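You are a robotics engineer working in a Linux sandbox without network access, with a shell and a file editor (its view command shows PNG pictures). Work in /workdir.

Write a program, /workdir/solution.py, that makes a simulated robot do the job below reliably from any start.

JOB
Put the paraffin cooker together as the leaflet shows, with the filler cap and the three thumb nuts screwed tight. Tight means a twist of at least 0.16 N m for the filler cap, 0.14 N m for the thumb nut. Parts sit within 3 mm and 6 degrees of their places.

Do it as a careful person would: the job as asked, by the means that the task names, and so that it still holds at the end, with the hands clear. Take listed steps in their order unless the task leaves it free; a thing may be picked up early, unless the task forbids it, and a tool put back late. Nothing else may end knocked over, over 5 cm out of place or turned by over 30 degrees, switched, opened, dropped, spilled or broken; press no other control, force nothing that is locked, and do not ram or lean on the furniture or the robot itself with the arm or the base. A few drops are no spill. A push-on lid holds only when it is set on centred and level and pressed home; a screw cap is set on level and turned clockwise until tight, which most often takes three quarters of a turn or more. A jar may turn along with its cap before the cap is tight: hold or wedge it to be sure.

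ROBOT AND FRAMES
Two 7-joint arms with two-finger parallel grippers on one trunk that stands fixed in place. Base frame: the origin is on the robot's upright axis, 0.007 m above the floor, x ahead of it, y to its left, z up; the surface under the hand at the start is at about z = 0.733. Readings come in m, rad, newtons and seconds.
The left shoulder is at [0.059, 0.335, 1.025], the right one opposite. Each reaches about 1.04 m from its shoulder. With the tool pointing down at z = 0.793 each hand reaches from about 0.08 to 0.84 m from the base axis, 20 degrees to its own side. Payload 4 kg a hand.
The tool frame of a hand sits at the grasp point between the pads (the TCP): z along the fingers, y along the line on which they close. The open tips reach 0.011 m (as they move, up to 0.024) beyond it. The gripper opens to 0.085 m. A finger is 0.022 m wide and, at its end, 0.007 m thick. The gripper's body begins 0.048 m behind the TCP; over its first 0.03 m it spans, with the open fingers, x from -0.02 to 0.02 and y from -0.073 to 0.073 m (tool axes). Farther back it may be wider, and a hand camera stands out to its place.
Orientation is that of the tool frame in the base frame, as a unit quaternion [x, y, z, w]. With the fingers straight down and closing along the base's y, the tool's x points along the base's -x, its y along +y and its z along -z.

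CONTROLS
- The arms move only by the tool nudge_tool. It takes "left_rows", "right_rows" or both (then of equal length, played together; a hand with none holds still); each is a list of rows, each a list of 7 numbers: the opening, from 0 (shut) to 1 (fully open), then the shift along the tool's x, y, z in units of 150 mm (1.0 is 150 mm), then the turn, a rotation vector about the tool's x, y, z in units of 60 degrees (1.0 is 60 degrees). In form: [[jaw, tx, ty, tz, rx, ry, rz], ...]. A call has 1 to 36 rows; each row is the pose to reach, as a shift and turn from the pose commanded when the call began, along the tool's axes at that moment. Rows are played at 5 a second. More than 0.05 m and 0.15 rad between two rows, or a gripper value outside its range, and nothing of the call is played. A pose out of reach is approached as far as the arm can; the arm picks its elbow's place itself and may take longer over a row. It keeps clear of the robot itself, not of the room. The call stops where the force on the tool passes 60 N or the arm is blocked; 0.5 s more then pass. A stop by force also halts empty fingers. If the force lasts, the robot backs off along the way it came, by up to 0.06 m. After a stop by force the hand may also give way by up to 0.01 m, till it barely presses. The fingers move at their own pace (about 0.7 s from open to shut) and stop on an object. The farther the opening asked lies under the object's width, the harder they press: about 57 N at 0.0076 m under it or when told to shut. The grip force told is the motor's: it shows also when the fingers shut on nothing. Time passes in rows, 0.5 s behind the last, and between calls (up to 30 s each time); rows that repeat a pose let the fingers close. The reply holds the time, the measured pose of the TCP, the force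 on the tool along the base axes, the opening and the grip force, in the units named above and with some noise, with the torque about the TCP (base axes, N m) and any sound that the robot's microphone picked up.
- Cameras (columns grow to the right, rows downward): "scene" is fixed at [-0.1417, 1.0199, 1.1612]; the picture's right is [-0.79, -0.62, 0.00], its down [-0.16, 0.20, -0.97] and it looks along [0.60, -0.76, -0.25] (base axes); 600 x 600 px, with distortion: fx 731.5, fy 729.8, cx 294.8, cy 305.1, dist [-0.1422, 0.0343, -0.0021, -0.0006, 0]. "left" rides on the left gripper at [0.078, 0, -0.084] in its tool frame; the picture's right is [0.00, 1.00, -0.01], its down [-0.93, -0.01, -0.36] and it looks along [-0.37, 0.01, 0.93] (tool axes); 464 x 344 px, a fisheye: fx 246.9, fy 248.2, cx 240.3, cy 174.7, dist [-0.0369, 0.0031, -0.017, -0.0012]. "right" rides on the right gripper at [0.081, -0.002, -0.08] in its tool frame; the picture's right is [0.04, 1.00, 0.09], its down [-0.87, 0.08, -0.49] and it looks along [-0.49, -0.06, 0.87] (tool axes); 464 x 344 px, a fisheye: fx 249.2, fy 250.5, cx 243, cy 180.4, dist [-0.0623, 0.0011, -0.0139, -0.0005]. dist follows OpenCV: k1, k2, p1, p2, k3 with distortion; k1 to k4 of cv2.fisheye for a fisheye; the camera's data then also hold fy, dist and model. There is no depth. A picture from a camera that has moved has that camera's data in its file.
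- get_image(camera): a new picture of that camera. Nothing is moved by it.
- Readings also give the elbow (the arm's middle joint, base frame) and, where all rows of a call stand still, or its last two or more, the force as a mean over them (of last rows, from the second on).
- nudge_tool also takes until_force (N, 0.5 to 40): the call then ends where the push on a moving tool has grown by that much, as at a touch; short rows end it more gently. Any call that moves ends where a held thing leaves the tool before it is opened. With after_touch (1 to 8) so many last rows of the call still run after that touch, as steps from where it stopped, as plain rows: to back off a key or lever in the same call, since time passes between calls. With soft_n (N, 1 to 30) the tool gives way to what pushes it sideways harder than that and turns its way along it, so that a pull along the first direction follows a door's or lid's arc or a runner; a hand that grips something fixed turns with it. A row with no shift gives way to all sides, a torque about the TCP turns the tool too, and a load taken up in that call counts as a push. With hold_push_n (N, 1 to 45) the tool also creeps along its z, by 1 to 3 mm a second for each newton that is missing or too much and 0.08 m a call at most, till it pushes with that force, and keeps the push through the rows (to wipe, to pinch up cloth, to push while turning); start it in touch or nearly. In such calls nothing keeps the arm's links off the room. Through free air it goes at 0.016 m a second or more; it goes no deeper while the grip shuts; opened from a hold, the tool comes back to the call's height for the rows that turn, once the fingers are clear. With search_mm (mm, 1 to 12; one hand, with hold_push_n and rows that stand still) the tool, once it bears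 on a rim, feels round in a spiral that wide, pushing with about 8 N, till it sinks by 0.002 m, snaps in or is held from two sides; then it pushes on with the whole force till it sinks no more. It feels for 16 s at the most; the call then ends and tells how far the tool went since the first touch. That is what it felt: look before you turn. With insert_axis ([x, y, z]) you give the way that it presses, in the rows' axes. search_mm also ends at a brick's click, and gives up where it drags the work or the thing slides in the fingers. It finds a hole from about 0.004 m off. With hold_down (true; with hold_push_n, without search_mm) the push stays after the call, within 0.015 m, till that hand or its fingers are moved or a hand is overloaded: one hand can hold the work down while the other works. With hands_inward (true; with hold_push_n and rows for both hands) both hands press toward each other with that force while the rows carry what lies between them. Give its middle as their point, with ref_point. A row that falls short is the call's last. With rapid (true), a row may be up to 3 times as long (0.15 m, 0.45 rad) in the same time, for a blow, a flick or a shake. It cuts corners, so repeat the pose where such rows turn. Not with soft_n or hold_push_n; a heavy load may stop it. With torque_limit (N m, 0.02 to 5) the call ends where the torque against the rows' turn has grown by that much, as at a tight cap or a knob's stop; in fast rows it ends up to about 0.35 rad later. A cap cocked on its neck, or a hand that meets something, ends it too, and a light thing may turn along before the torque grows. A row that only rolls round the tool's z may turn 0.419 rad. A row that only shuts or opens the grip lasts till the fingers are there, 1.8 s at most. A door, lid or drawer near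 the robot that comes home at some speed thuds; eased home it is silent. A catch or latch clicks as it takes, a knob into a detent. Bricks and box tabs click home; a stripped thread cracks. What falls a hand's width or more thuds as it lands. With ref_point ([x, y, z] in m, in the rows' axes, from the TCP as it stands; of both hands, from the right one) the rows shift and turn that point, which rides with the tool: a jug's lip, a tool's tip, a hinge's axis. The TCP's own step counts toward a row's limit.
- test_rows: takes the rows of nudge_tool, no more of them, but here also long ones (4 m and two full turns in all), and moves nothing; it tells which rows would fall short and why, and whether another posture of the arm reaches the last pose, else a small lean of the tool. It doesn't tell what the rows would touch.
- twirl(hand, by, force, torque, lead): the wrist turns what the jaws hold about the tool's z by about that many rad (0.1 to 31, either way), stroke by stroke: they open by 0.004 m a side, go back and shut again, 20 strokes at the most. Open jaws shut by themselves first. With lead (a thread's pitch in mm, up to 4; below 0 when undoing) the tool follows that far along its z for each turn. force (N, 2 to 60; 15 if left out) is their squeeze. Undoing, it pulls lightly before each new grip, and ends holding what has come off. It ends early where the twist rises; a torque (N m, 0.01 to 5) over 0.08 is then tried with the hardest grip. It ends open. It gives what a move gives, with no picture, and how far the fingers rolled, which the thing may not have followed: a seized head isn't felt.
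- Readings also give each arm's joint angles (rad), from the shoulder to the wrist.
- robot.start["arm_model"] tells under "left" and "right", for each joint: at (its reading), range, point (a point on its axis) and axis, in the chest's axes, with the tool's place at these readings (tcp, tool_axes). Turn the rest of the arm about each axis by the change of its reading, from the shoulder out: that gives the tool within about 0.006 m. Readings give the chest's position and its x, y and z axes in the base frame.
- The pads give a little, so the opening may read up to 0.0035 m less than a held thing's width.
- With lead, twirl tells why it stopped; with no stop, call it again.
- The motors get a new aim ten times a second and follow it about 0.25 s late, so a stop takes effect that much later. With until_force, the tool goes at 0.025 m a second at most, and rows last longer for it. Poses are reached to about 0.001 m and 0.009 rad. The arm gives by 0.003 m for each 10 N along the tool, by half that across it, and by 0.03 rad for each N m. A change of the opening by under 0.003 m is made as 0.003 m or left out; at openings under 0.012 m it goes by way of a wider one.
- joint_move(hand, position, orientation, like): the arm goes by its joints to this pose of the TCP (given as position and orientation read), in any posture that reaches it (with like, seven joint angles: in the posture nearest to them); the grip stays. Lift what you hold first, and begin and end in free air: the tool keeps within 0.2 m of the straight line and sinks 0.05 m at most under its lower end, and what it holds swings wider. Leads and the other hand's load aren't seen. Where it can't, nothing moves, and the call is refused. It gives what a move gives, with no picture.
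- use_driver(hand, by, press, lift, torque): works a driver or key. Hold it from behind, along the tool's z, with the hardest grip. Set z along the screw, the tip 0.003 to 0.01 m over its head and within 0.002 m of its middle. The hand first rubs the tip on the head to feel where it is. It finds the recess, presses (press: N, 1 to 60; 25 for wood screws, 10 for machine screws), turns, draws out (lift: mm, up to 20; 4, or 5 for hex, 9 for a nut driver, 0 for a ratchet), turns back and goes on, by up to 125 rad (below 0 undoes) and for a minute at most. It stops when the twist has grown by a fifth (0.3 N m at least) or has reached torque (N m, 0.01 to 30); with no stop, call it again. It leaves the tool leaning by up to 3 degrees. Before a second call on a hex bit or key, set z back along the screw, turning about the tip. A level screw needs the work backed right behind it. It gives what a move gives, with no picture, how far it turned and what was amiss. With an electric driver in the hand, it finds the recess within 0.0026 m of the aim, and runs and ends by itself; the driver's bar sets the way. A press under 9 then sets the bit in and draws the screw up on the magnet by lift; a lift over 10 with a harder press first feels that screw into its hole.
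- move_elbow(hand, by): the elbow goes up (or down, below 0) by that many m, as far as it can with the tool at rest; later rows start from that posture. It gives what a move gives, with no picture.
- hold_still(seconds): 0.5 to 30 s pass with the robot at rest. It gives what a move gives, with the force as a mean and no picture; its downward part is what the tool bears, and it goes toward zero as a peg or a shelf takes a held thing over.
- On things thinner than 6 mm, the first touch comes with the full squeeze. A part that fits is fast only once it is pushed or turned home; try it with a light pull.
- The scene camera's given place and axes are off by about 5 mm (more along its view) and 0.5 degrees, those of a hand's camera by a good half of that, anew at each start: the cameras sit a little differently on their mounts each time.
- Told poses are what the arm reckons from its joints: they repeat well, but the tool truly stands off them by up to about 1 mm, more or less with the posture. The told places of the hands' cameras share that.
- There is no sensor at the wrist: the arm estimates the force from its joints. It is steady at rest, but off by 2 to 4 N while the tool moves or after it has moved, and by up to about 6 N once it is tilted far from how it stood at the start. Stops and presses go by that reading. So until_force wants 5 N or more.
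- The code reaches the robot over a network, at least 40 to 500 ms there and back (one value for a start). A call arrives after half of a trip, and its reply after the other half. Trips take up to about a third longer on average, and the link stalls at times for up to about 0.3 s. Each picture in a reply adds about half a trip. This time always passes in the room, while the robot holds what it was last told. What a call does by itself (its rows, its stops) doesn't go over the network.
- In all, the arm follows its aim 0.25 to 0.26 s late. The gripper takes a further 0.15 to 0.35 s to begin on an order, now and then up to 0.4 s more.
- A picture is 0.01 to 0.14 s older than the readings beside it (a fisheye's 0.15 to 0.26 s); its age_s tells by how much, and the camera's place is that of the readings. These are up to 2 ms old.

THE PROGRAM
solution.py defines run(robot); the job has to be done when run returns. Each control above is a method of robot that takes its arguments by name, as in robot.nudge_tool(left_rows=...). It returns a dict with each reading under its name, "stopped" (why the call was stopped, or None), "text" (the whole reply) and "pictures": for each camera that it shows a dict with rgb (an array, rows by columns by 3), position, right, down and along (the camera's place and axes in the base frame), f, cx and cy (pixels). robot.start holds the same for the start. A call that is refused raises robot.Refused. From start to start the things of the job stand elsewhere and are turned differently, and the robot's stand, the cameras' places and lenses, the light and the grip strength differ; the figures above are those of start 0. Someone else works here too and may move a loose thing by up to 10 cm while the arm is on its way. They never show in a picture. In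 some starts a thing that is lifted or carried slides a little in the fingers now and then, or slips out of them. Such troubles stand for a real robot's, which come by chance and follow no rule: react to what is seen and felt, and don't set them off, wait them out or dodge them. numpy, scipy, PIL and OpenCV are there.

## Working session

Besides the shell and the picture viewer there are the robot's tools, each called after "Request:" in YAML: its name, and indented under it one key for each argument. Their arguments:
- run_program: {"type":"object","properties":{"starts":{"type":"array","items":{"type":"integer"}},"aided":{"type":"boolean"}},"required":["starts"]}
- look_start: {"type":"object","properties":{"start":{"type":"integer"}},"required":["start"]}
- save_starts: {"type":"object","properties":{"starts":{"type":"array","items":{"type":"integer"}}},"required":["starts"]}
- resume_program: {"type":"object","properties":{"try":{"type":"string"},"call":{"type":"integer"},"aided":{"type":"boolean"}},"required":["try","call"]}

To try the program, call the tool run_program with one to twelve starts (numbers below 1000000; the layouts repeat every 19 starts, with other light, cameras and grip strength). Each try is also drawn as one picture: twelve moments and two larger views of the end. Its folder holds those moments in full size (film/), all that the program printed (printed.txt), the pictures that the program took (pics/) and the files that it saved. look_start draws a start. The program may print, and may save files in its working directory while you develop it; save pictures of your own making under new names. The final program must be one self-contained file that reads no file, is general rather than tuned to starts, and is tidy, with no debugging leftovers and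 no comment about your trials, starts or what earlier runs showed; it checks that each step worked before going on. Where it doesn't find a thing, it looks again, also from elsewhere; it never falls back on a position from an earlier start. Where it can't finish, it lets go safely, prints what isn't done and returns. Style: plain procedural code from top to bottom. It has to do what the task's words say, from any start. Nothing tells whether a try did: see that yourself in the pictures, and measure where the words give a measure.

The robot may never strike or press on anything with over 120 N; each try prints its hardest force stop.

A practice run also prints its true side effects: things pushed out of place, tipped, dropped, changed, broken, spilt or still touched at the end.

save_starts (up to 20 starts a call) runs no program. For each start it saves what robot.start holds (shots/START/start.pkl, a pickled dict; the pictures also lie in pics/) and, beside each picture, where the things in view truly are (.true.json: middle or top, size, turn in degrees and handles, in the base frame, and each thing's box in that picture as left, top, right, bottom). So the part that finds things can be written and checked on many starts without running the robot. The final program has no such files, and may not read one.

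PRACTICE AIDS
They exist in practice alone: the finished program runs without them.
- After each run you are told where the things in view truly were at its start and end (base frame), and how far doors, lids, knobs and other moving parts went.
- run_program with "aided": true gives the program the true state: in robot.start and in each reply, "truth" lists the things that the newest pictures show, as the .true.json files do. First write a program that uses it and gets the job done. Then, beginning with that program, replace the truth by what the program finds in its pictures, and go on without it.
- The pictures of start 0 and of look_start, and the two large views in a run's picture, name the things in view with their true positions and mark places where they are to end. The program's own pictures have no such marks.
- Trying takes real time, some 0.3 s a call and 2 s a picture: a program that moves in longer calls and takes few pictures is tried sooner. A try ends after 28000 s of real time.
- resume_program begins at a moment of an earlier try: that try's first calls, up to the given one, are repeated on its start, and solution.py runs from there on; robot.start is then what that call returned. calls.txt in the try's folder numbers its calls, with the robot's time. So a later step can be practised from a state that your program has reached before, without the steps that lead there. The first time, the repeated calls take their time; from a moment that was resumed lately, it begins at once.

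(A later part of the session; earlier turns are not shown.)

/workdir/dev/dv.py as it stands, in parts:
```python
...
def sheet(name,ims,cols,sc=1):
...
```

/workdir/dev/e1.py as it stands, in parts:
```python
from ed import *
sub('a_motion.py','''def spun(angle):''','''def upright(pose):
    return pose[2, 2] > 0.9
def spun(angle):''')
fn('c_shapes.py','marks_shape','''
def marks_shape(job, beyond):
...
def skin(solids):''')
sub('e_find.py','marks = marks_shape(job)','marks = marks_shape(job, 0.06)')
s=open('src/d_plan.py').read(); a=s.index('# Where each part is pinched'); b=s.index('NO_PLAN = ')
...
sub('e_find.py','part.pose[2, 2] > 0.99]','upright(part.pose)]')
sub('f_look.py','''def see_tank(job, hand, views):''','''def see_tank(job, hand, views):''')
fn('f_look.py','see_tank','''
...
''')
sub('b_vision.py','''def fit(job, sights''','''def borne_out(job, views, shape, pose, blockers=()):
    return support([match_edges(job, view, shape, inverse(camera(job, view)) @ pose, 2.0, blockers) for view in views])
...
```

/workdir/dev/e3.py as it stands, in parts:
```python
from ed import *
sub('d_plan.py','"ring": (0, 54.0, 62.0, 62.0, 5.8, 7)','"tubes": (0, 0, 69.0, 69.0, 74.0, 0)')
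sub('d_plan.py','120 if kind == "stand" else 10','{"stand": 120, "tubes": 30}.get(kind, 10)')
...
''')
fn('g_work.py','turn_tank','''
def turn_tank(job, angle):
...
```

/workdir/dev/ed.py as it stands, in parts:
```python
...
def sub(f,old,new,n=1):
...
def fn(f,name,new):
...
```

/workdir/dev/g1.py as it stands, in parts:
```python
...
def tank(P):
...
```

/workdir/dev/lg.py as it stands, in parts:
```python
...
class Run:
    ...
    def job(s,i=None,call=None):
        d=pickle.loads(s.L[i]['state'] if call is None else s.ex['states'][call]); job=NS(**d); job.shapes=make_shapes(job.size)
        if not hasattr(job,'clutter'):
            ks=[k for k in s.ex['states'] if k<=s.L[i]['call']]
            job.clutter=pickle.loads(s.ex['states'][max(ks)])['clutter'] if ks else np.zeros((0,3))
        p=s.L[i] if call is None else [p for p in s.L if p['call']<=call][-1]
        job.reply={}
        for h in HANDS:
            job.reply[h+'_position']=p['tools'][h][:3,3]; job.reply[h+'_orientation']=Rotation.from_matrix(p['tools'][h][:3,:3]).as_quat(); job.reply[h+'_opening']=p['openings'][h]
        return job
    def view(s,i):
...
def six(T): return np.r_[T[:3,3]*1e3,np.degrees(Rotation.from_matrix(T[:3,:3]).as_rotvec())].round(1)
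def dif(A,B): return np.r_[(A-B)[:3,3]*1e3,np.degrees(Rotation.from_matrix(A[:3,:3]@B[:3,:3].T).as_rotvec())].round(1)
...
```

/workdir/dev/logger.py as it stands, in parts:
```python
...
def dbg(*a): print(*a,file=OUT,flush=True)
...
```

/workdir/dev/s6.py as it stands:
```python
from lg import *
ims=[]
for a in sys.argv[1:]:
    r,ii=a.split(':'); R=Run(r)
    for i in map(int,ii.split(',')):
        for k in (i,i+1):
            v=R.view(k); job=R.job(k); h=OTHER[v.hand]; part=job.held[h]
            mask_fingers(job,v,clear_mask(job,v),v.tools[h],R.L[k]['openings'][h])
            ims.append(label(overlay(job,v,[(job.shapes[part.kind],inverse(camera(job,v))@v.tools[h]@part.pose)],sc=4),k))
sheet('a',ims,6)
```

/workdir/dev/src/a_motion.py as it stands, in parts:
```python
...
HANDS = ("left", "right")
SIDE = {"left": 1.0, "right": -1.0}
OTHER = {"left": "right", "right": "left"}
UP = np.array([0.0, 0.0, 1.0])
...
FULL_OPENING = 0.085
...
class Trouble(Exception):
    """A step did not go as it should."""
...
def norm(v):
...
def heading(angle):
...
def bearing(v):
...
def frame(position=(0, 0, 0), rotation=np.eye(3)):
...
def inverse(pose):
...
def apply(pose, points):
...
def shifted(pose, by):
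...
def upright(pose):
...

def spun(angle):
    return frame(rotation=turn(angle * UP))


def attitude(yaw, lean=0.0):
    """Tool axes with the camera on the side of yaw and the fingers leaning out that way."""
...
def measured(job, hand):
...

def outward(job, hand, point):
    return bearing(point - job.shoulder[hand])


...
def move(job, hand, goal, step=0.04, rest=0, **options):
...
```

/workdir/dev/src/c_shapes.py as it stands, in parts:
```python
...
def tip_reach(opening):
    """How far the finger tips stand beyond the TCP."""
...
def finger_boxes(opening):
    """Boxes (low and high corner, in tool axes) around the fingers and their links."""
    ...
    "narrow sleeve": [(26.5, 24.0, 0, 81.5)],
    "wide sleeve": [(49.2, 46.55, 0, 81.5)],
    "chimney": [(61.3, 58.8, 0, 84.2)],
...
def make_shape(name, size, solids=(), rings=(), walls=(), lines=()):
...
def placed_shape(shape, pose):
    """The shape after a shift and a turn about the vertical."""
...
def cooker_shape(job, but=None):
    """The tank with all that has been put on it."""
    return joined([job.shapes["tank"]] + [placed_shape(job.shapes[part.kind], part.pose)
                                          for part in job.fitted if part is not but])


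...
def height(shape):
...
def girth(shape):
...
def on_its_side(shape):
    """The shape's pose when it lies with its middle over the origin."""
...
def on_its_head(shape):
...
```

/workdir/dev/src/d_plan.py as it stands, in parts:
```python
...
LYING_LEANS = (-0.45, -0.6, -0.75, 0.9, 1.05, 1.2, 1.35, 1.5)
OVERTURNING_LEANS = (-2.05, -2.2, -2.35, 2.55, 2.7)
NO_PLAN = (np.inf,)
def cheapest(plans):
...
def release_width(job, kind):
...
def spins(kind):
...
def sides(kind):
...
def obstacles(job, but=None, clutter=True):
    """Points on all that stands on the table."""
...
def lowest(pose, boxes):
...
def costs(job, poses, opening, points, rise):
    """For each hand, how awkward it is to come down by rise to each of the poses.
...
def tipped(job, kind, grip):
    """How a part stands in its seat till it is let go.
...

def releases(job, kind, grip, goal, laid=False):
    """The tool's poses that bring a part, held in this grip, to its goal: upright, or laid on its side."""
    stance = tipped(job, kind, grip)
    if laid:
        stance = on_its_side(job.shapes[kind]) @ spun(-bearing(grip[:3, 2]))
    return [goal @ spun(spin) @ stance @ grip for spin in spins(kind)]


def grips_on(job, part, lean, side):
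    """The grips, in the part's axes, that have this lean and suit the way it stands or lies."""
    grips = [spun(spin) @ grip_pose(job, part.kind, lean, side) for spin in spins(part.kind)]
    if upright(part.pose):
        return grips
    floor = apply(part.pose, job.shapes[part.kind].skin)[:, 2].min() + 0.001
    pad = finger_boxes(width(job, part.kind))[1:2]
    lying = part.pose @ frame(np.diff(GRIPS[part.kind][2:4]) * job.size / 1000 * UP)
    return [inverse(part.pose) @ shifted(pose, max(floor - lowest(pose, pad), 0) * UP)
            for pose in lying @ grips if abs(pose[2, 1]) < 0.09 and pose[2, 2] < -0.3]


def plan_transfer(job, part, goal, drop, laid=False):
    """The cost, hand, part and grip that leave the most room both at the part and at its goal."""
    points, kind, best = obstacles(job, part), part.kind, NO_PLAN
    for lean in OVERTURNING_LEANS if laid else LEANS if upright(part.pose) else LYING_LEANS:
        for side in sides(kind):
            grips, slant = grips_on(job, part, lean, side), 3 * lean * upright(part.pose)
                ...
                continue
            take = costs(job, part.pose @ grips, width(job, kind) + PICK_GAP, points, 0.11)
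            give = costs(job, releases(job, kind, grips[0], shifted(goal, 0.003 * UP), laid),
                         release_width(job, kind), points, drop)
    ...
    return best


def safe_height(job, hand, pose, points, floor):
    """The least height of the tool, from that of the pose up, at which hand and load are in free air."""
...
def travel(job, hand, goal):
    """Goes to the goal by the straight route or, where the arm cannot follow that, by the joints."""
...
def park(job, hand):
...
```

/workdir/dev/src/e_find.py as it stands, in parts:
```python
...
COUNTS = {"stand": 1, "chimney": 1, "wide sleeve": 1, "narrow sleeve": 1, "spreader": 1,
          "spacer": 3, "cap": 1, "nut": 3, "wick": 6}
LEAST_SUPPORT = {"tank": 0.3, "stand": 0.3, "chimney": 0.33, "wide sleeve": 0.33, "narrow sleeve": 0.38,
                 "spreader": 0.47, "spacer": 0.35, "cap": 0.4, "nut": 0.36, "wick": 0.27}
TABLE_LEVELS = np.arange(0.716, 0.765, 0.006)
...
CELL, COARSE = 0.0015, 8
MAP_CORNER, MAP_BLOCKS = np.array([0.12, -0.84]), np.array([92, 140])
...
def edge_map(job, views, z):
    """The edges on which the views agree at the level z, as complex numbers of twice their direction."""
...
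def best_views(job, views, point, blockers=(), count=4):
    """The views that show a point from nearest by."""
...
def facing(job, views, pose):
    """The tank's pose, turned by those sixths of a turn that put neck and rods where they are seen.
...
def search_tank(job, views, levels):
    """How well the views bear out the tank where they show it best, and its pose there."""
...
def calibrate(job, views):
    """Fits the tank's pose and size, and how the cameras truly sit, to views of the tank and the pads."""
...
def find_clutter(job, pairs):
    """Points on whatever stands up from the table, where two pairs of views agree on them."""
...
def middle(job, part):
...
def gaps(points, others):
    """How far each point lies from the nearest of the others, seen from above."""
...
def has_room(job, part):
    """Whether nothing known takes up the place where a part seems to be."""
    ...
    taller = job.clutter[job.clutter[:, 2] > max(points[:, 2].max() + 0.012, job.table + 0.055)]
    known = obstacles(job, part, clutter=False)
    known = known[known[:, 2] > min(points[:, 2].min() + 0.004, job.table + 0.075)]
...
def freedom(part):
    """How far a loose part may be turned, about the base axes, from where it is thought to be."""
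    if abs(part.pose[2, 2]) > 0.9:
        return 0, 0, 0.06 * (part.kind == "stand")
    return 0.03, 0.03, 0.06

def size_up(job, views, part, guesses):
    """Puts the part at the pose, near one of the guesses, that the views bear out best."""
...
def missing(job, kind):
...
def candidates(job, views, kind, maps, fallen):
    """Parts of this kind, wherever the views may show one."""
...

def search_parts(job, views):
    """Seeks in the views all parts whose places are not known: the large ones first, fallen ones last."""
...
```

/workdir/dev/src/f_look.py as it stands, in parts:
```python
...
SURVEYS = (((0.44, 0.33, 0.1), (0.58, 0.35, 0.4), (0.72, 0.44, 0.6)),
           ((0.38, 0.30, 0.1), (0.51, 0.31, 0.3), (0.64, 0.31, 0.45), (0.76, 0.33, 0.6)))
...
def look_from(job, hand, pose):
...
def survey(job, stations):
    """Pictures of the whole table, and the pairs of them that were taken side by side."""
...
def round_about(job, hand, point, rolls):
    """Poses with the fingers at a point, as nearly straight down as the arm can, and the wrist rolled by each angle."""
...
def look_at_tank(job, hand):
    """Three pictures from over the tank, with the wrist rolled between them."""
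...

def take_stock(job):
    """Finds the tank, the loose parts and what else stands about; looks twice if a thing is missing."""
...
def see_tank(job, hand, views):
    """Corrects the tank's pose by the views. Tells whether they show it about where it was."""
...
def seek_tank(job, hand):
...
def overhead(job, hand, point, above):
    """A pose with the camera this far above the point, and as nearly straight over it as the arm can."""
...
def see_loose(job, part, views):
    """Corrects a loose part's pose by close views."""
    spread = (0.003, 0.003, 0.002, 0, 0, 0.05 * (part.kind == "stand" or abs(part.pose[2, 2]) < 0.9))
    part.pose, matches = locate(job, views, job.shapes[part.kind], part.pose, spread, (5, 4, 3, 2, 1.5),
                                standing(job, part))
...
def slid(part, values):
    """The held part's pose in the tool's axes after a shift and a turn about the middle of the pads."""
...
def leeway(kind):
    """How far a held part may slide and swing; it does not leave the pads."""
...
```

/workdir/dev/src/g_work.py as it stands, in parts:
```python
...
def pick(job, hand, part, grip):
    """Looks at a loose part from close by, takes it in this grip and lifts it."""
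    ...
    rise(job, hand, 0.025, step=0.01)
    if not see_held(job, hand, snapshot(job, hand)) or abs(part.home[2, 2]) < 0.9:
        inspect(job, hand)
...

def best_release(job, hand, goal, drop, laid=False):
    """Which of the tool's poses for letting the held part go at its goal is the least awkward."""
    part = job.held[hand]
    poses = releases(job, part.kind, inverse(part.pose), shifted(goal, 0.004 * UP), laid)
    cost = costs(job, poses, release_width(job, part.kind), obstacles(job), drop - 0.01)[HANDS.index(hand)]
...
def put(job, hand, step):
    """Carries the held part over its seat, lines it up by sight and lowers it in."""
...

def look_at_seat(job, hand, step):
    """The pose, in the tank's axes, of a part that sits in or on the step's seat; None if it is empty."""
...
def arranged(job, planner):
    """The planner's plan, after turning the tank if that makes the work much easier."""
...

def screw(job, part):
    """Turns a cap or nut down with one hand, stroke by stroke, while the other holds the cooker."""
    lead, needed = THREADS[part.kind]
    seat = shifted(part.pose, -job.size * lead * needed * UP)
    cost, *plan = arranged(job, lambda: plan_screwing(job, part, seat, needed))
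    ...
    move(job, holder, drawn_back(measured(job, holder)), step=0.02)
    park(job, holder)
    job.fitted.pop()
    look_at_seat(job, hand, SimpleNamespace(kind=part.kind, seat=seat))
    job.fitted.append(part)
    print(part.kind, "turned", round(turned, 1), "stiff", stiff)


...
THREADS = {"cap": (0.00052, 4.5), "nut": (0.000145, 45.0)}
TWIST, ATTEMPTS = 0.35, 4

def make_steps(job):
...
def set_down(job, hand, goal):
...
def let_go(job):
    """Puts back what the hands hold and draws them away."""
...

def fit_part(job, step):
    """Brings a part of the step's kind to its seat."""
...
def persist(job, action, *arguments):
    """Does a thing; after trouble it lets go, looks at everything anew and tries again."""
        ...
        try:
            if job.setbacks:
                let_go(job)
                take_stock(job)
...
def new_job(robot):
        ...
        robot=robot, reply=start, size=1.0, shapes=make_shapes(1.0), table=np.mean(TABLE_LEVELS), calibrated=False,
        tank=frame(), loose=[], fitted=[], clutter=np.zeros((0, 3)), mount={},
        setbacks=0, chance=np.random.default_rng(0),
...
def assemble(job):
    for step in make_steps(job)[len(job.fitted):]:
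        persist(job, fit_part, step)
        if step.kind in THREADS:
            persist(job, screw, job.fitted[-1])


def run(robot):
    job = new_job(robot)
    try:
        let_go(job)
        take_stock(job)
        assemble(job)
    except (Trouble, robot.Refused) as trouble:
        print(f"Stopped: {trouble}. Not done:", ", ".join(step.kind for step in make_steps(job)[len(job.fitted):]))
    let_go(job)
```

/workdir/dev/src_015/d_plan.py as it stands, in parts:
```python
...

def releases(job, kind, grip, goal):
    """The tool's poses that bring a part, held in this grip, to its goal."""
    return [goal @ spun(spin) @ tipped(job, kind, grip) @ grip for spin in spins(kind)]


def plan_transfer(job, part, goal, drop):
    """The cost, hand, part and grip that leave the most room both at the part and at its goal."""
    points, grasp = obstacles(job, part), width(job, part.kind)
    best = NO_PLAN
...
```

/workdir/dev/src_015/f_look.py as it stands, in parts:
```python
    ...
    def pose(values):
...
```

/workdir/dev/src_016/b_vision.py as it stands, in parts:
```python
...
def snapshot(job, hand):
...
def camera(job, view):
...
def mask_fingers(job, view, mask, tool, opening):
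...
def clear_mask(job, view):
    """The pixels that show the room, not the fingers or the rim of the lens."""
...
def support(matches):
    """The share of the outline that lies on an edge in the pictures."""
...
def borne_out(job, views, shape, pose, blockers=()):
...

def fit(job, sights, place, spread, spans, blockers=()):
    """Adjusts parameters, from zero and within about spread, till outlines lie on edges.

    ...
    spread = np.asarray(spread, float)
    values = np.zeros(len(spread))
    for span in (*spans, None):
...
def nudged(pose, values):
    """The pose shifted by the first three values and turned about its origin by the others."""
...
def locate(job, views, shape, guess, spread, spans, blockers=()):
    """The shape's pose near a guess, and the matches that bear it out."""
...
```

View /workdir/v/a.png

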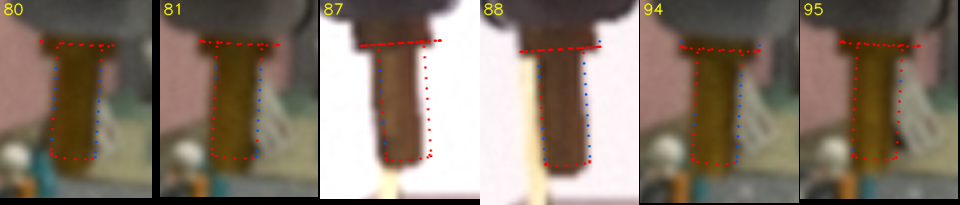

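```bash
cd /workdir/dev; python - <<'E'
from ed import *
fn('f_look.py','inspect','''
def see_shown(job, part, views, holders):
    """Corrects how a part sits in the fingers by the other hand's views of it, with the tool at these poses."""
    spot, spread = holders[0][:3, 3], leeway(part.kind)
    holder = {id(view): pose for view, pose in zip(views, holders)}

    def fitted(start):
        def place(values, view, _):
            error = nudged(frame(spot), values[6:]) @ frame(-spot)
            return inverse(camera(job, view)) @ error @ holder[id(view)] @ slid(part, values[:6])
        values, matches = fit(job, [(view, job.shapes[part.kind]) for view in views], place,
                              [*spread, 0.001, 0.001, 0.0001, 0.005, 0.005, 0.005], (7, 5, 3, 2, 1.5),
                              start=np.append(start, np.zeros(6)))
        return support(matches) * sum(len(m.points) for m in matches if m), support(matches), slid(part, values[:6])

    starts = [np.zeros(6), *(1.5 * spread * job.chance.normal(size=(60, 6)))]
    _, score, found = max(map(fitted, starts), key=lambda result: result[0])
    if score < 0.3:
        raise Trouble(f"the {part.kind} does not sit in the fingers as it should")
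    part.pose = found


def inspect(job, hand):
    """Shows the held part to the other hand's camera, from two sides."""
    part, other = job.held[hand], OTHER[hand]
    spot, yaw = np.array([0.42, 0, 1.14]), SIDE[hand] * np.pi / 2
    reach = np.hypot(*apply(part.pose, job.shapes[part.kind].skin)[:, :2].T).max()
    views, holders = [], []
    for roll in (0.1, 2.95):
        travel(job, hand, frame(spot, attitude(-SIDE[hand] * roll)))
        if not views:
            job.jaw[other] = FULL_OPENING
            travel(job, other, frame(spot - (reach + 0.05) * heading(yaw) - 0.085 * UP, attitude(yaw, 1.8)))
        views.append(snapshot(job, other))
        holders.append(measured(job, hand))
        mask_fingers(job, views[-1], clear_mask(job, views[-1]), holders[-1], job.reply[hand + "_opening"])
    park(job, other)
    see_shown(job, part, views, holders)
''')
sub('b_vision.py','''def fit(job, sights, place, spread, spans, blockers=()):
    """Adjusts parameters, from zero and within about spread, till''','''def fit(job, sights, place, spread, spans, blockers=(), start=0.0):
    """Adjusts parameters, which are within about spread of zero, till''')
sub('b_vision.py','values = np.zeros(len(spread))','values = start + np.zeros(len(spread))')
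E
cat > s7.py <<'E'
from lg import *
import re
ims=[]
for r in sys.argv[1:]:
    R=Run(r)
    for kind,i in re.findall(r'INSPECTED (.*?) (\d+) ',open(f'/workdir/runs/{r}/dbg.txt').read()):
        i=int(i); V=[R.view(i),R.view(i+1)]; job=R.job(i); h=OTHER[V[0].hand]; part=job.held[h]; b=part.pose.copy()
        for v in V: mask_fingers(job,v,clear_mask(job,v),v.tools[h],R.L[i]['openings'][h])
        see_shown(job,part,V,[v.tools[h] for v in V]); print(r[-2:],kind,i,dif(part.pose,b))
E
OMP_NUM_THREADS=1 python s7.py 016_start63 016_start59 016_start60 | tr -s ' '
```

```text
63 nut 56 [ 1.7 0. 2.9 -0. -0.3 0. ]
63 nut 63 [ 2. 0. 3.3 0. 0.4 -0. ]
63 spreader 73 [-0.4 0.1 1.6 -0.1 0.3 0.1]
63 wick 80 [-0.2 0. 2.4 -0. -0.3 -0. ]
63 wick 87 [-0.5 0. 1. 0. -0.1 -0. ]
63 wick 94 [-0.1 0. 2. 0. 0.2 -0. ]
63 spacer 101 [ 0.3 0.3 0.5 -0.2 0.1 0. ]
63 spacer 108 [ 0.6 0.2 0.1 -0.1 0. 0. ]
63 narrow sleeve 115 [ 0.3 0.1 -0.1 0. 0.5 -0. ]
59 nut 59 [-0. -0. 2.4 0. -0.6 -0. ]
59 nut 66 [-0.2 -0. 2. -0. -0.4 0. ]
60 spacer 256 [-0.5 0. 3.1 -0. 1.4 -0. ]
60 spacer 260 [-0. 0.1 -0.3 -0.1 0. -0. ]
60 spacer 264 [ 0.3 -0.1 0.3 0. 0.2 0. ]Traceback (most recent call last):
  File "/workdir/dev/s7.py", line 9, in <module>
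    see_shown(job,part,V,[v.tools[h] for v in V]); print(r[-2:],kind,i,dif(part.pose,b))
    ~~~~~~~~~^^^^^^^^^^^^^^^^^^^^^^^^^^^^^^^^^^^^
  File "/workdir/dev/src/f_look.py", line 192, in see_shown
    raise Trouble(f"the {part.kind} does not sit in the fingers as it should")
Trouble: the nut does not sit in the fingers as it should
```

```bash
cd /workdir/dev; python s6.py 016_start63:56 016_start59:59 016_start60:304
```

```text
(no output)
```

View /workdir/v/a.png

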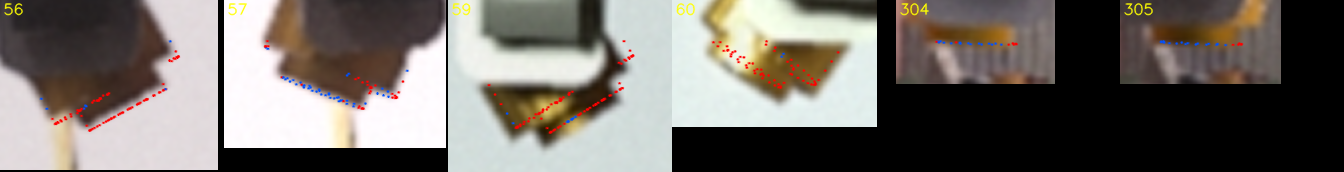

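```bash
cd /workdir/dev; python - <<'E'
from ed import *
sub('f_look.py','''    """Shows the held part to the other hand's camera, from two sides."""
    part, other = job.held[hand], OTHER[hand]
''','''    """Shows the held part to the other hand's camera, from two sides, unless the fingers would hide it."""
    part, other = job.held[hand], OTHER[hand]
    if height(job.shapes[part.kind]) < 0.02:
        return
''')
# ---- finding
fn('e_find.py','search_parts','''
def note(job, part):
    """Takes a part that has been found off the clutter and onto the list of loose parts."""
    points = apply(part.pose, job.shapes[part.kind].skin)
    margin = np.where(job.clutter[:, 2] < points[:, 2].max() + 0.008, 0.016, 0.005)
    job.clutter = job.clutter[gaps(job.clutter, points) > margin]
    job.loose.append(part)


def bare_spots(job, views):
    """Places on the bare table, each with the radius that is bare round it."""
    edges = np.max([np.abs(edge_map(job, views, job.table + z)) for z in (0, 0.012, 0.024)], axis=0)
    places = MAP_CORNER + CELL * np.dstack(np.indices(edges.shape))
    away = np.linalg.norm(places - job.tank[:2, 3], axis=2)
    patches = cv2.connectedComponents(cv2.erode(np.uint8((edges < 0.22) & (away < 0.42)), np.ones((7, 7))))[1]
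    table = np.bincount(patches[(away < 0.17) & (patches > 0)], minlength=2)[1:].argmax() + 1
    room = CELL * cv2.distanceTransform(np.uint8(patches == table), cv2.DIST_L2, 5)
    return np.dstack([places, room])[::16, ::16].reshape(-1, 3)
''')
fn('f_look.py','take_stock','''
def examine(job, part):
    """Takes a close look at what may be a part, and sizes it up anew."""
    point = middle(job, part)
    hand = nearer_hand(point)
    park(job, OTHER[hand])
    views = [look_from(job, hand, shifted(overhead(job, hand, point, 0.15), (0, y, 0))) for y in (-0.035, 0.035)]
    centred = shifted(part.pose, -point)
    ends = [centred] + [spun(np.pi) @ centred] * lying(part.pose)
    jitter = (0.002, 0.002, 0, 0, 0, 0.08) * job.chance.normal(size=(12, 6))
    size_up(job, views, part, [shifted(nudged(np.eye(4), by) @ end, point) for end in ends for by in jitter])


def search_parts(job, views):
    """Seeks all parts that are not on the cooker: the large ones first, doubtful and fallen ones from close by."""
    maps, kinds, parts = {}, list(COUNTS), []
    for group in (kinds[:6], kinds[6:]):
        parts += [part for kind in group if missing(job, kind) for part in candidates(job, views, kind, maps, False)]
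        for part in sorted(parts, key=lambda part: -part.score):
            if missing(job, part.kind) and part.score > LEAST_SUPPORT[part.kind] + 0.05 and has_room(job, part):
                note(job, part)
    parts += [part for kind in kinds if missing(job, kind) for part in candidates(job, views, kind, maps, True)]
    parts = [part for part in parts if part.score > 0.55 * LEAST_SUPPORT[part.kind]]
    for _ in range(10):
        parts = [part for part in parts if missing(job, part.kind) and has_room(job, part)]
        parts.sort(key=lambda part: part.score / LEAST_SUPPORT[part.kind])
        if parts:
            part = parts.pop()
            examine(job, part)
            if part.score > LEAST_SUPPORT[part.kind]:
                note(job, part)


def take_stock(job):
    """Finds the tank, the loose parts and what else stands about; looks twice if a thing is missing."""
    views, pairs = [], []
    for stations in SURVEYS:
        more_views, more_pairs = survey(job, stations)
        views, pairs = views + more_views, pairs + more_pairs
        score, pose = search_tank(job, views, [job.table] if job.calibrated else TABLE_LEVELS)
        if score < 0.25:
            continue
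        job.tank = pose
        close = look_at_tank(job, "right")
        if job.calibrated:
            see_tank(job, "right", close)
        else:
            close += look_at_tank(job, "left")
            far = [view for hand in HANDS for view in best_views(
                job, [view for view in views if view.hand == hand], pose[:3, 3] + 0.06 * UP, count=5)[::2]]
            for _ in range(2):
                job.tank = facing(job, close, job.tank)
                job.calibrated = calibrate(job, close + far) > 0.5
            if not job.calibrated:
                continue
            job.table = job.tank[2, 3]
        views += close
        job.loose, job.clutter, job.spots = [], find_clutter(job, pairs), bare_spots(job, views)
        job.clutter = job.clutter[gaps(job.clutter, obstacles(job, clutter=False)) > 0.02]
        search_parts(job, views)
        if not any(missing(job, kind) for kind in COUNTS):
            break
    if score < 0.25 or not job.calibrated:
        raise Trouble("the tank is not to be seen")
''')
sub('e_find.py','known = obstacles(job, part, clutter=False)','known = obstacles(job, clutter=False)')
sub('e_find.py','''    if abs(part.pose[2, 2]) > 0.9:
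        return 0, 0, 0.06 * (part.kind == "stand")
    return 0.03, 0.03, 0.06''','''    return (0.03, 0.03, 0.06) if lying(part.pose) else (0, 0, 0.06 * (part.kind == "stand"))''')
sub('f_look.py','''    spread = (0.003, 0.003, 0.002, 0, 0, 0.05 * (part.kind == "stand" or abs(part.pose[2, 2]) < 0.9))
''','''    spread = (0.003, 0.003, 0.002, *freedom(part))
''')
sub('a_motion.py','''def spun(angle):''','''def lying(pose):
    return bool(abs(pose[2, 2]) <= 0.9)


def spun(angle):''')
sub('a_motion.py','''def outward(job''','''def nearer_hand(point):
    return "left" if point[1] > 0 else "right"


def outward(job''')
# ---- planning
sub('d_plan.py','OVERTURNING_LEANS = (-2.05, -2.2, -2.35, 2.55, 2.7)','ALL_LEANS = np.arange(-2.65, 2.8, 0.15)')
fn('d_plan.py','releases','''
def releases(job, kind, grip, goal, laid=False):
    """The tool's poses that bring a part, held in this grip, to its goal: upright, or laid across the goal's x."""
    if laid:
        stance = on_its_side(job.shapes[kind]) @ spun(-bearing(grip[:3, 2]))
        return [goal @ spun(spin) @ stance @ grip for spin in np.radians((90, 110, 130, -90, -110, -130))]
    stance = tipped(job, kind, grip) if goal[2, 3] > job.table + 0.03 else np.eye(4)
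    return [goal @ spun(spin) @ stance @ grip for spin in spins(kind)]
''')
sub('d_plan.py','''    lying = part.pose @ frame(np.diff''','''    base = part.pose @ frame(np.diff''')
sub('d_plan.py','for pose in lying @ grips','for pose in base @ grips')
sub('d_plan.py','OVERTURNING_LEANS if laid','ALL_LEANS if laid')
sub('d_plan.py','''def safe_height(''','''def plan_aside(job, part):
    """The cost, hand, part, grip and goal for moving a part to a bare spot nearby; a fallen one is laid handily."""
    shape = job.shapes[part.kind]
    room = np.minimum(job.spots[:, 2], gaps(job.spots, obstacles(job))) - max(girth(shape), height(shape) / 2)
    order = np.argsort(gaps(job.spots, part.pose[None, :3, 3]) + 2 * np.abs(job.spots[:, 0] - 0.6)
                       - 5 * np.minimum(room, 0.07))
    for x, y, _ in job.spots[order[room[order] > 0.015][:30:6]]:
        goal = frame((x, y, job.table)) @ spun(bearing((x, y)))
        plan = plan_transfer(job, part, goal, 0.06, laid=not upright(part.pose))
        if plan[0] < np.inf:
            return *plan, goal
    return NO_PLAN


def plan_push(job, part):
    """The cost, the hand and its first and last pose for pushing a part out of a corner with the shut fingers."""
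    points, skin, plans = obstacles(job, part), apply(part.pose, job.shapes[part.kind].skin), []
    centre = np.append(middle(job, part)[:2], skin[:, 2].min())
    walls, pads = points[points[:, 2] > centre[2] + 0.004], finger_boxes(0)[1:3]
    for angle in bearing(part.pose[:3, 2]) + np.radians(range(0, 360, 30)):
        way = heading(angle)
        room = [gaps(skin + by * way, walls).min() for by in (0, 0.025, 0.05)]
        if min(room) < room[0] - 0.003:
            continue
        behind = centre - (((centre - skin) @ way).max() + 0.017) * way
        firsts = [frame(behind + aside * np.cross(UP, way), attitude(angle + yaw, lean)) @ frame(-tip_reach(0) * UP)
                  for aside in (0, -0.006, 0.006) for yaw in np.radians(range(0, 360, 90)) for lean in (0, 0.4, -0.4)]
        firsts = [shifted(pose, (centre[2] + 0.003 - lowest(pose, pads)) * UP) for pose in firsts]
        cost = sum(costs(job, [shifted(pose, by * way) for pose in firsts], 0, points, 0.08) for by in (0, 0.03, 0.06))
        i, j = np.unravel_index(cost.argmin(), cost.shape)
        plans.append((cost[i, j] / 3 + 0.2 / room[2], HANDS[i], firsts[j], shifted(firsts[j], 0.06 * way)))
    return cheapest(plans)


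def safe_height(''')
# ---- work
fn('g_work.py','look_at_seat','''
def look_at_seat(job, hand, kind, seat):
    """The pose of a part that sits in a seat or askew on it; None if the seat is empty."""
    shape, spot = job.shapes[kind], apply(job.tank @ seat, height(job.shapes[kind]) * UP)
    park(job, OTHER[hand])
    travel(job, hand, measured(job, hand))
    job.jaw[hand] = 0.06
    views = [look_from(job, hand, pose) for pose in round_about(job, hand, spot + 0.045 * UP, (-0.9, 0.9))]
    if not see_tank(job, hand, views):
        seek_tank(job, hand)
    seat, least = job.tank @ seat, LEAST_SUPPORT[kind]
    blockers = placed_shape(cooker_shape(job, but=kind if kind in THREADS else None), job.tank).solids
    if kind == "wick":
        pose, matches = locate(job, views, shape, seat, (0.0005, 0.0005, 0.001, 0.02, 0.02, 0), (2, 1.5), blockers)
        mouth = make_shape("mouth", job.size, rings=[(0, 0, 4.05, 17.0)])
        return pose if support(matches) > max(0.9 * least, borne_out(job, views, mouth, seat, blockers)) else None
    tries = []
    for by in (np.zeros(6), *((0.005, 0.005, 0.008, 0.08, 0.08, 0.04) * job.chance.normal(size=(120, 6)))):
        guess = nudged(seat, (*by[:2], abs(by[2]), *by[3:]))
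        pose, matches = locate(job, views, shape, guess, (0.002, 0.002, 0.003, 0.03, 0.03, 0.01), (6, 4, 3, 2, 1.5), blockers)
        tries.append((support(matches), pose))
        if tries[0][0] > max(1.25 * least, 0.45):
            break
    score, pose = max(tries, key=lambda result: result[0])
    return pose if score > 1.1 * least else None


def in_place(job, pose, seat, above=0.0025):
    if pose is None:
        return False
    off = inverse(job.tank @ seat) @ pose
    return norm(off[:2, 3]) < 0.0045 and -0.005 < off[2, 3] < above and off[2, 2] > np.cos(0.07)
''')
sub('c_shapes.py','''    """The tank with all that has been put on it."""''','''    """The tank with all that has been put on it, but for one kind of part."""''')
sub('c_shapes.py','for part in job.fitted if part is not but])','for part in job.fitted if part.kind != but])')
sub('g_work.py','or abs(part.home[2, 2]) < 0.9:','or lying(part.home):')
sub('g_work.py','''def screw(job, part):''','''def screw(job, part, step):''')
sub('g_work.py','seat = shifted(part.pose, -job.size','seat = shifted(step.seat, -job.size')
sub('g_work.py','''    park(job, holder)
    job.fitted.pop()
    look_at_seat(job, hand, SimpleNamespace(kind=part.kind, seat=seat))
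    job.fitted.append(part)
    print(part.kind, "turned", round(turned, 1), "stiff", stiff)
''','''    above = 0.003 if job.setbacks else 0.0008
    if not in_place(job, look_at_seat(job, hand, part.kind, seat), seat, above):
        raise Trouble(f"the {part.kind} is not screwed home")
''')
sub('g_work.py','persist(job, screw, job.fitted[-1])','persist(job, screw, job.fitted[-1], step)')
fn('g_work.py','fit_part','''
def set_aside(job, hand, part, grip, goal):
    laid = not upright(part.pose)
    pick(job, hand, part, grip)
    best = best_release(job, hand, goal, 0.06, laid)
    set_down(job, hand, releases(job, part.kind, inverse(part.pose), goal, laid)[best])


def free(job, part):
    """Makes a part easier to get at: lays it out anew, or moves its neighbour away, or pushes it into the open."""
    skin = apply(part.pose, job.shapes[part.kind].skin)
    near = [(gaps(apply(other.pose, job.shapes[other.kind].skin), skin).min(), other) for other in job.loose]
    for gap, other in sorted(near, key=lambda pair: pair[0]):
        cost, *plan = plan_aside(job, other) if gap < 0.045 else NO_PLAN
        if cost < np.inf:
            return set_aside(job, *plan)
    cost, *plan = plan_push(job, part)
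    if cost < np.inf:
        hand, first, last = plan
        park(job, OTHER[hand])
        travel(job, hand, first)
        job.jaw[hand] = 0.001
        if move(job, hand, first, step=0.005, until_force=8):
            move(job, hand, last, step=0.003, until_force=10)
    raise Trouble(f"no hand gets at the {part.kind} as it lay")


def get_at(job, step):
    """The hand, the part and the grip for a step, after making room if need be."""
    for _ in range(4):
        parts = [part for part in job.loose if part.kind == step.kind]
        if not parts:
            raise Trouble(f"no {step.kind} is to be seen")
        cost, *plan = arranged(job, lambda: cheapest(
            plan_transfer(job, part, job.tank @ step.seat, step.drop) for part in parts))
        if cost < np.inf:
            return plan
        free(job, parts[job.setbacks % len(parts)])
    raise Trouble(f"no hand gets at the {step.kind}")


def fit_part(job, step):
    """Brings a part of the step's kind to its seat, unless one has dropped into it."""
    pose = None
    if job.setbacks and missing(job, step.kind):
        pose = look_at_seat(job, nearer_hand(job.tank[:3, 3]), step.kind, step.seat)
    if not in_place(job, pose, step.seat):
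        if pose is not None:
            job.loose.append(SimpleNamespace(kind=step.kind, pose=pose))
        hand, part, grip = get_at(job, step)
        pick(job, hand, part, grip)
        put(job, hand, step)
        if not in_place(job, look_at_seat(job, hand, step.kind, step.seat), step.seat):
            raise Trouble(f"the {step.kind} does not sit in its place")
    job.fitted.append(SimpleNamespace(kind=step.kind, pose=step.seat))
''')
sub('g_work.py','            if job.setbacks:\n','            if job.setbacks or not job.calibrated:\n')
sub('g_work.py','TWIST, ATTEMPTS = 0.35, 4','TWIST, ATTEMPTS = 0.35, 6')
sub('g_work.py','clutter=np.zeros((0, 3)), mount={},','clutter=np.zeros((0, 3)), spots=np.zeros((0, 3)), mount={},')
sub('g_work.py','for step in make_steps(job)[len(job.fitted):]:\n        persist','for step in persist(job, make_steps)[len(job.fitted):]:\n        persist')
fn('g_work.py','run','''
def run(robot):
    job = new_job(robot)
    try:
        assemble(job)
    except Trouble as trouble:
        print(f"Stopped: {trouble}. Not done:", ", ".join(step.kind for step in make_steps(job)[len(job.fitted):]))
    for _ in range(ATTEMPTS):
        try:
            return let_go(job)
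        except (Trouble, robot.Refused) as trouble:
            print(f"Trouble: {trouble}.")
''')
E
sed -i "s/        job.reply={}/        job.reply={}; job.setbacks=0; job.chance=np.random.default_rng(0)/" lg.py
cat > p3.py <<'E'
from lg import *
import time
rng=np.random.default_rng(int(sys.argv[1])); kind=sys.argv[2]; n={'wick':6,'spacer':13,'nut':17,'cap':0,'narrow sleeve':7,'wide sleeve':8,'chimney':9}[kind]
flip=len(sys.argv)>3
for r in ('016_start58','016_start64','015_start39','015_start43','015_start48'):
    R=Run(r); job=[j for j in (R.job(call=c) for c in sorted(R.ex['states'])[:-1]) if len(j.fitted)==n][0]
    job.spots=bare_spots(job,[R.view(i) for i in range(42)])
    step=make_steps(job)[n]; part=[p for p in job.loose if p.kind==kind][0]; home=part.pose[:3,3].copy(); sh=job.shapes[kind]; out=[]
    t=time.time()
    while len(out)<8:
        c=home+(job.tank[:3,3]-home)*rng.random()+rng.normal(size=3)*0.05; c[2]=job.table
        part.pose=frame(c)@spun(rng.random()*6.28)@(on_its_head(sh) if flip else on_its_side(sh))
        g=gaps(apply(part.pose,sh.skin),obstacles(job,part)).min()
        if g<0.003 or g>0.06 or norm((c-job.tank[:3,3])[:2])<0.11 or c[0]<0.35: continue
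        pl=plan_transfer(job,part,job.tank@step.seat,step.drop)
        if pl[0]<np.inf: out.append('%.0f:ok'%(g*1e3)); continue
        pl=plan_aside(job,part)
        if pl[0]<np.inf:
            _,hand,_,grip,goal=pl; P=releases(job,kind,grip,shifted(goal,.003*UP),True)
            k=costs(job,P,release_width(job,kind),obstacles(job,part),.05)[HANDS.index(hand)].argmin()
            part.pose=shifted(P[k]@inverse(grip),-.003*UP); assert abs(part.pose[2,2])<.01
            out.append('%.0f:aside>%.0f'%(g*1e3,plan_transfer(job,part,job.tank@step.seat,step.drop)[0])); continue
        out.append('%.0f:push%.0f'%(g*1e3,plan_push(job,part)[0]))
    print(r[-2:],kind,job.tank[:2,3].round(2),(job.spots[:,2]>.05).sum(),*out,'%.0fs'%(time.time()-t))
E
export OMP_NUM_THREADS=1; (python p3.py 1 wick; python p3.py 1 cap f) > /tmp/o1 2>&1 & (python p3.py 1 spacer; python p3.py 1 nut f) > /tmp/o2 2>&1; wait; cat /tmp/o1 /tmp/o2 | tail -30
```

```text
58 wick [ 0.55 -0.07] 22 43:aside>inf 40:aside>inf 57:ok 20:push5 59:ok 19:push6 39:ok 10:push7 8s
64 wick [ 0.71 -0.04] 23 10:ok 36:ok 22:push4 41:ok 41:aside>inf 26:aside>3 27:ok 41:ok 3s
39 wick [ 0.54 -0.06] 7 8:push10 31:ok 50:aside>inf 6:ok 59:ok 37:ok 27:ok 31:ok 4s
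43 wick [0.67 0.07] 38 37:pushinf 7:pushinf 10:pushinf 5:pushinf 55:pushinf 25:pushinf 26:pushinf 30:pushinf 8s
48 wick [0.43 0.08] 11 56:ok 48:aside>15 35:push4 48:aside>2 44:ok 39:ok 21:ok 43:ok 5s
58 cap [ 0.54 -0.07] 22 52:aside>inf 20:aside>inf 42:aside>2 7:aside>inf 10:pushinf 42:aside>inf 48:aside>3 24:aside>inf 7s
64 cap [ 0.71 -0.04] 23 4:aside>2 13:aside>2 35:aside>2 41:aside>2 15:aside>2 37:aside>2 35:aside>2 7:aside>inf 4s
39 cap [ 0.54 -0.07] 7 16:aside>inf 4:pushinf 18:aside>inf 28:aside>inf 19:aside>inf 39:aside>inf 52:aside>inf 27:aside>inf 8s
43 cap [0.67 0.07] 39 12:aside>3 21:aside>inf 18:aside>3 20:aside>inf 20:aside>2 38:aside>3 17:aside>3 13:pushinf 7s
48 cap [0.43 0.08] 11 20:aside>2 42:aside>2 3:aside>2 10:aside>2 32:aside>2 13:aside>2 6:aside>2 25:aside>2 5s
58 spacer [ 0.55 -0.07] 22 17:ok 30:ok 16:aside>9 19:aside>9 3:ok 29:ok 50:ok 19:ok 4s
64 spacer [ 0.71 -0.04] 23 37:ok 27:ok 34:ok 33:ok 28:ok 24:ok 12:ok 10:push19 2s
39 spacer [ 0.54 -0.06] 7 36:ok 35:ok 10:push5 28:ok 59:ok 20:ok 8:push5 50:ok 4s
43 spacer [0.67 0.08] 38 35:ok 53:ok 57:ok 16:push6 52:ok 4:ok 34:ok 20:ok 3s
48 spacer [0.43 0.08] 11 8:ok 40:ok 34:aside>2 46:ok 29:ok 3:ok 45:ok 43:ok 3s
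58 nut [ 0.55 -0.06] 22 37:aside>4 57:aside>3 29:aside>4 44:aside>5 43:aside>3 32:aside>4 21:aside>4 42:aside>3 6s
64 nut [ 0.71 -0.04] 22 56:aside>2 58:aside>2 58:aside>2 44:aside>2 20:aside>1 56:aside>2 10:aside>1 43:aside>1 3s
39 nut [ 0.55 -0.07] 7 48:aside>1 38:aside>inf 51:aside>3 43:aside>4 47:aside>1 46:aside>1 59:aside>3 9:aside>4 6s
43 nut [0.67 0.07] 40 50:aside>4 22:aside>3 10:aside>inf 11:aside>4 41:aside>4 25:aside>inf 30:aside>3 20:aside>4 6s
48 nut [0.43 0.08] 11 14:aside>1 19:aside>4 26:aside>4 14:aside>1 30:aside>4 9:aside>4 13:aside>1 6:aside>4 8s
```

```bash
cd /workdir/dev; python - <<'E'
from lg import *
ims=[]
for r in ('015_start39','015_start48','015_start43','016_start58'):
    R=Run(r); job=R.job(44); V=[R.view(i) for i in range(42)]
    E0=np.max([np.abs(edge_map(job,V,job.table+z)) for z in (0,0.012,0.024)],0)
    im=np.dstack([np.uint8(np.clip(E0*400,0,255))]*3); im[E0>0.22]=(255,0,0)
    for p in bare_spots(job,V):
        if p[2]>0: cv2.circle(im,tuple(np.int32((p[:2]-MAP_CORNER)/CELL)[::-1].tolist()),2+3*(p[2]>.04),(0,255,0),-1)
    ims.append(im[::-1,::-1][60:680,60:-60])
    print([six(p.pose)[:3].tolist() for p in [j for j in (R.job(call=c) for c in sorted(R.ex['states'])[:-1]) if len(j.fitted)==6][0].loose if p.kind=='wick'])
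sheet('a',ims,2,0.55)
E
```

```text
[[297.2, -197.5, 750.4]]
[[667.7, -45.6, 735.0]]
[[817.9, 35.3, 744.1]]
[[297.5, -197.2, 750.4]]
```

View /workdir/v/a.png

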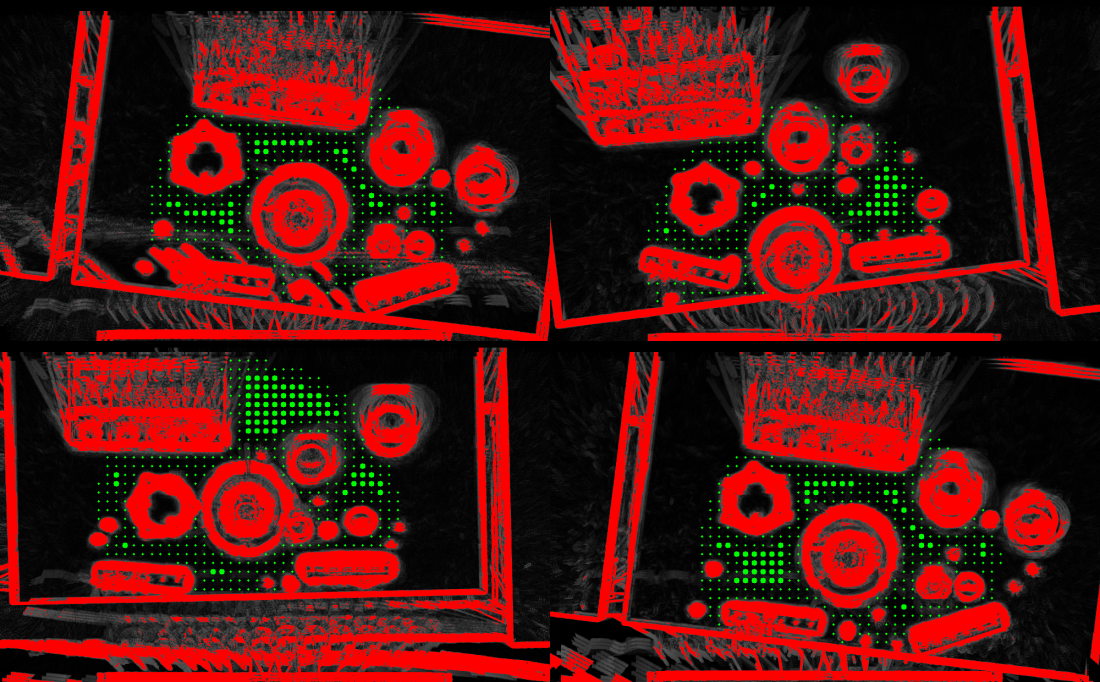

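```bash
cd /workdir/dev; python - <<'E'
from ed import *
sub('e_find.py','(away < 0.42)','(away < 0.65) & (places[..., 0] < 1.0)')
fn('d_plan.py','releases','''
def releases(job, kind, grip, goal):
    """The tool's poses that bring a part, held in this grip, to its goal."""
    if lying(goal):
        return [goal @ spun(-bearing(grip[:3, 2])) @ grip]
    stance = tipped(job, kind, grip) if goal[2, 3] > job.table + 0.03 else np.eye(4)
    return [goal @ spun(spin) @ stance @ grip for spin in spins(kind)]
''')
sub('d_plan.py','def plan_transfer(job, part, goal, drop, laid=False):','def plan_transfer(job, part, goal, drop):')
sub('d_plan.py','ALL_LEANS if laid','ALL_LEANS if lying(goal)')
sub('d_plan.py','shifted(goal, 0.003 * UP), laid)','shifted(goal, 0.003 * UP))')
fn('d_plan.py','plan_aside','''
def plan_aside(job, part, step):
    """The cost, hand, part, grip and goal for moving a part to a bare spot from where it can go to its seat."""
    shape, pose, plans = job.shapes[part.kind], part.pose, []
    room = np.minimum(job.spots[:, 2], gaps(job.spots, obstacles(job))) - max(girth(shape), height(shape) / 2)
    spots = job.spots[(room > 0.012) & (np.hypot(*job.spots[:, :2].T) < 0.95) & (job.spots[:, 1] * pose[1, 3] > -0.02)]
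    stance = np.eye(4) if upright(pose) else on_its_side(shape)
    for x, y, _ in job.chance.permutation(np.tile(spots, (3, 1)))[:60]:
        goal = frame((x, y, job.table)) @ spun(job.chance.uniform(1.2, 2 * np.pi - 1.2)) @ stance
        cost, *plan = plan_transfer(job, part, goal, 0.06)
        if cost < cheapest(plans)[0]:
            part.pose = goal
            plans.append((cost + min(plan_transfer(job, part, job.tank @ step.seat, step.drop)[0], 20), *plan, goal))
            part.pose = pose
    return cheapest(plans)
''')
sub('d_plan.py','for aside in (0, -0.006, 0.006) for yaw in np.radians(range(0, 360, 90)) for lean in (0, 0.4, -0.4)]','for aside in (0, -0.006, 0.006) for yaw in np.radians(range(0, 360, 45)) for lean in (0, 0.35, 0.7, -0.4)]')
sub('g_work.py','def best_release(job, hand, goal, drop, laid=False):','def best_release(job, hand, goal, drop):')
sub('g_work.py','shifted(goal, 0.004 * UP), laid)','shifted(goal, 0.004 * UP))')
fn('g_work.py','set_aside','''
def set_aside(job, hand, part, grip, goal):
    pick(job, hand, part, grip)
    set_down(job, hand, releases(job, part.kind, inverse(part.pose), goal)[best_release(job, hand, goal, 0.06)])
''')
sub('g_work.py','''        cost, *plan = plan_aside(job, other) if gap < 0.045 else NO_PLAN
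''','''        step = next(step for step in make_steps(job)[len(job.fitted):] if step.kind == other.kind)
        cost, *plan = plan_aside(job, other, step) if gap < 0.045 else NO_PLAN
''')
E
python - <<'E'
s=open('/workdir/dev/p3.py').read()
a=s.index("            _,hand,_,grip,goal=pl"); b=s.index("            out.append('%.0f:aside")
s=s[:a]+"            part.pose=pl[4]\n"+s[b:]
s=s.replace('plan_aside(job,part)','plan_aside(job,part,step)')
open('/workdir/dev/p3.py','w').write(s)
E
export OMP_NUM_THREADS=1; (python p3.py 1 wick) > /tmp/o1 2>&1 & (python p3.py 1 cap f) > /tmp/o2 2>&1; wait; cat /tmp/o1 /tmp/o2 | tail -30; python - <<'E'
from lg import *
R=Run('016_start72'); job=R.job(call=max(R.ex['states'])); job.spots=bare_spots(job,[R.view(i) for i in range(42)])
for p in job.loose:
    if p.kind in('chimney','wide sleeve','wick'):
        pl=plan_aside(job,p,[s for s in make_steps(job)[6:] if s.kind==p.kind][0]); print(p.kind,pl[0],pl[1:] and six(pl[4]))
E
```

```text
Still running in the background as job /tmp/bash_jobs.1000/84758156939e (pid 5648).
```

```bash
cat /tmp/bash_jobs.1000/84758156939e/stdout /tmp/bash_jobs.1000/84758156939e/stderr
```

```text
58 wick [ 0.55 -0.07] 195 43:aside>3 40:aside>3 57:ok 20:push5 59:ok 19:push6 39:ok 10:push6 44s
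64 wick [ 0.71 -0.04] 160 10:ok 36:ok 22:push4 41:ok 41:aside>3 26:aside>2 27:ok 41:ok 29s
39 wick [ 0.54 -0.06] 146 8:push10 31:ok 50:aside>3 6:ok 59:ok 37:ok 27:ok 31:ok 19s
43 wick [0.67 0.07] 163 37:pushinf 7:pushinf 10:pushinf 5:pushinf 55:pushinf 25:pushinf 26:pushinf 30:pushinf 32s
48 wick [0.43 0.08] 198 56:ok 48:aside>2 35:push4 48:aside>2 44:ok 39:ok 21:ok 43:ok 41s
58 cap [ 0.54 -0.07] 195 52:aside>2 20:aside>2 42:aside>2 7:aside>2 10:pushinf 42:aside>2 48:aside>2 24:aside>2 150s
64 cap [ 0.71 -0.04] 159 4:aside>2 13:aside>2 35:aside>2 41:aside>2 15:aside>2 37:aside>2 35:aside>2 7:aside>2 131s
39 cap [ 0.54 -0.07] 146 16:aside>3 4:aside>inf 18:aside>2 28:aside>3 19:aside>2 39:aside>2 52:aside>2 27:aside>3 138s
43 cap [0.67 0.07] 164 12:aside>2 21:aside>2 18:aside>2 20:aside>2 20:aside>1 38:aside>2 17:aside>2 13:pushinf 154s
48 cap [0.43 0.08] 197 20:aside>2 42:aside>2 3:aside>2 10:aside>2 32:aside>2 13:aside>2 6:aside>2 25:aside>2 197s
wide sleeve 1.6282819859588211 [ 648.  -576.   742.5    0.     0.    92. ]
chimney 1.9169852318877256 [ 552.  -552.   742.5    0.     0.   123.6]
wick inf ()
```

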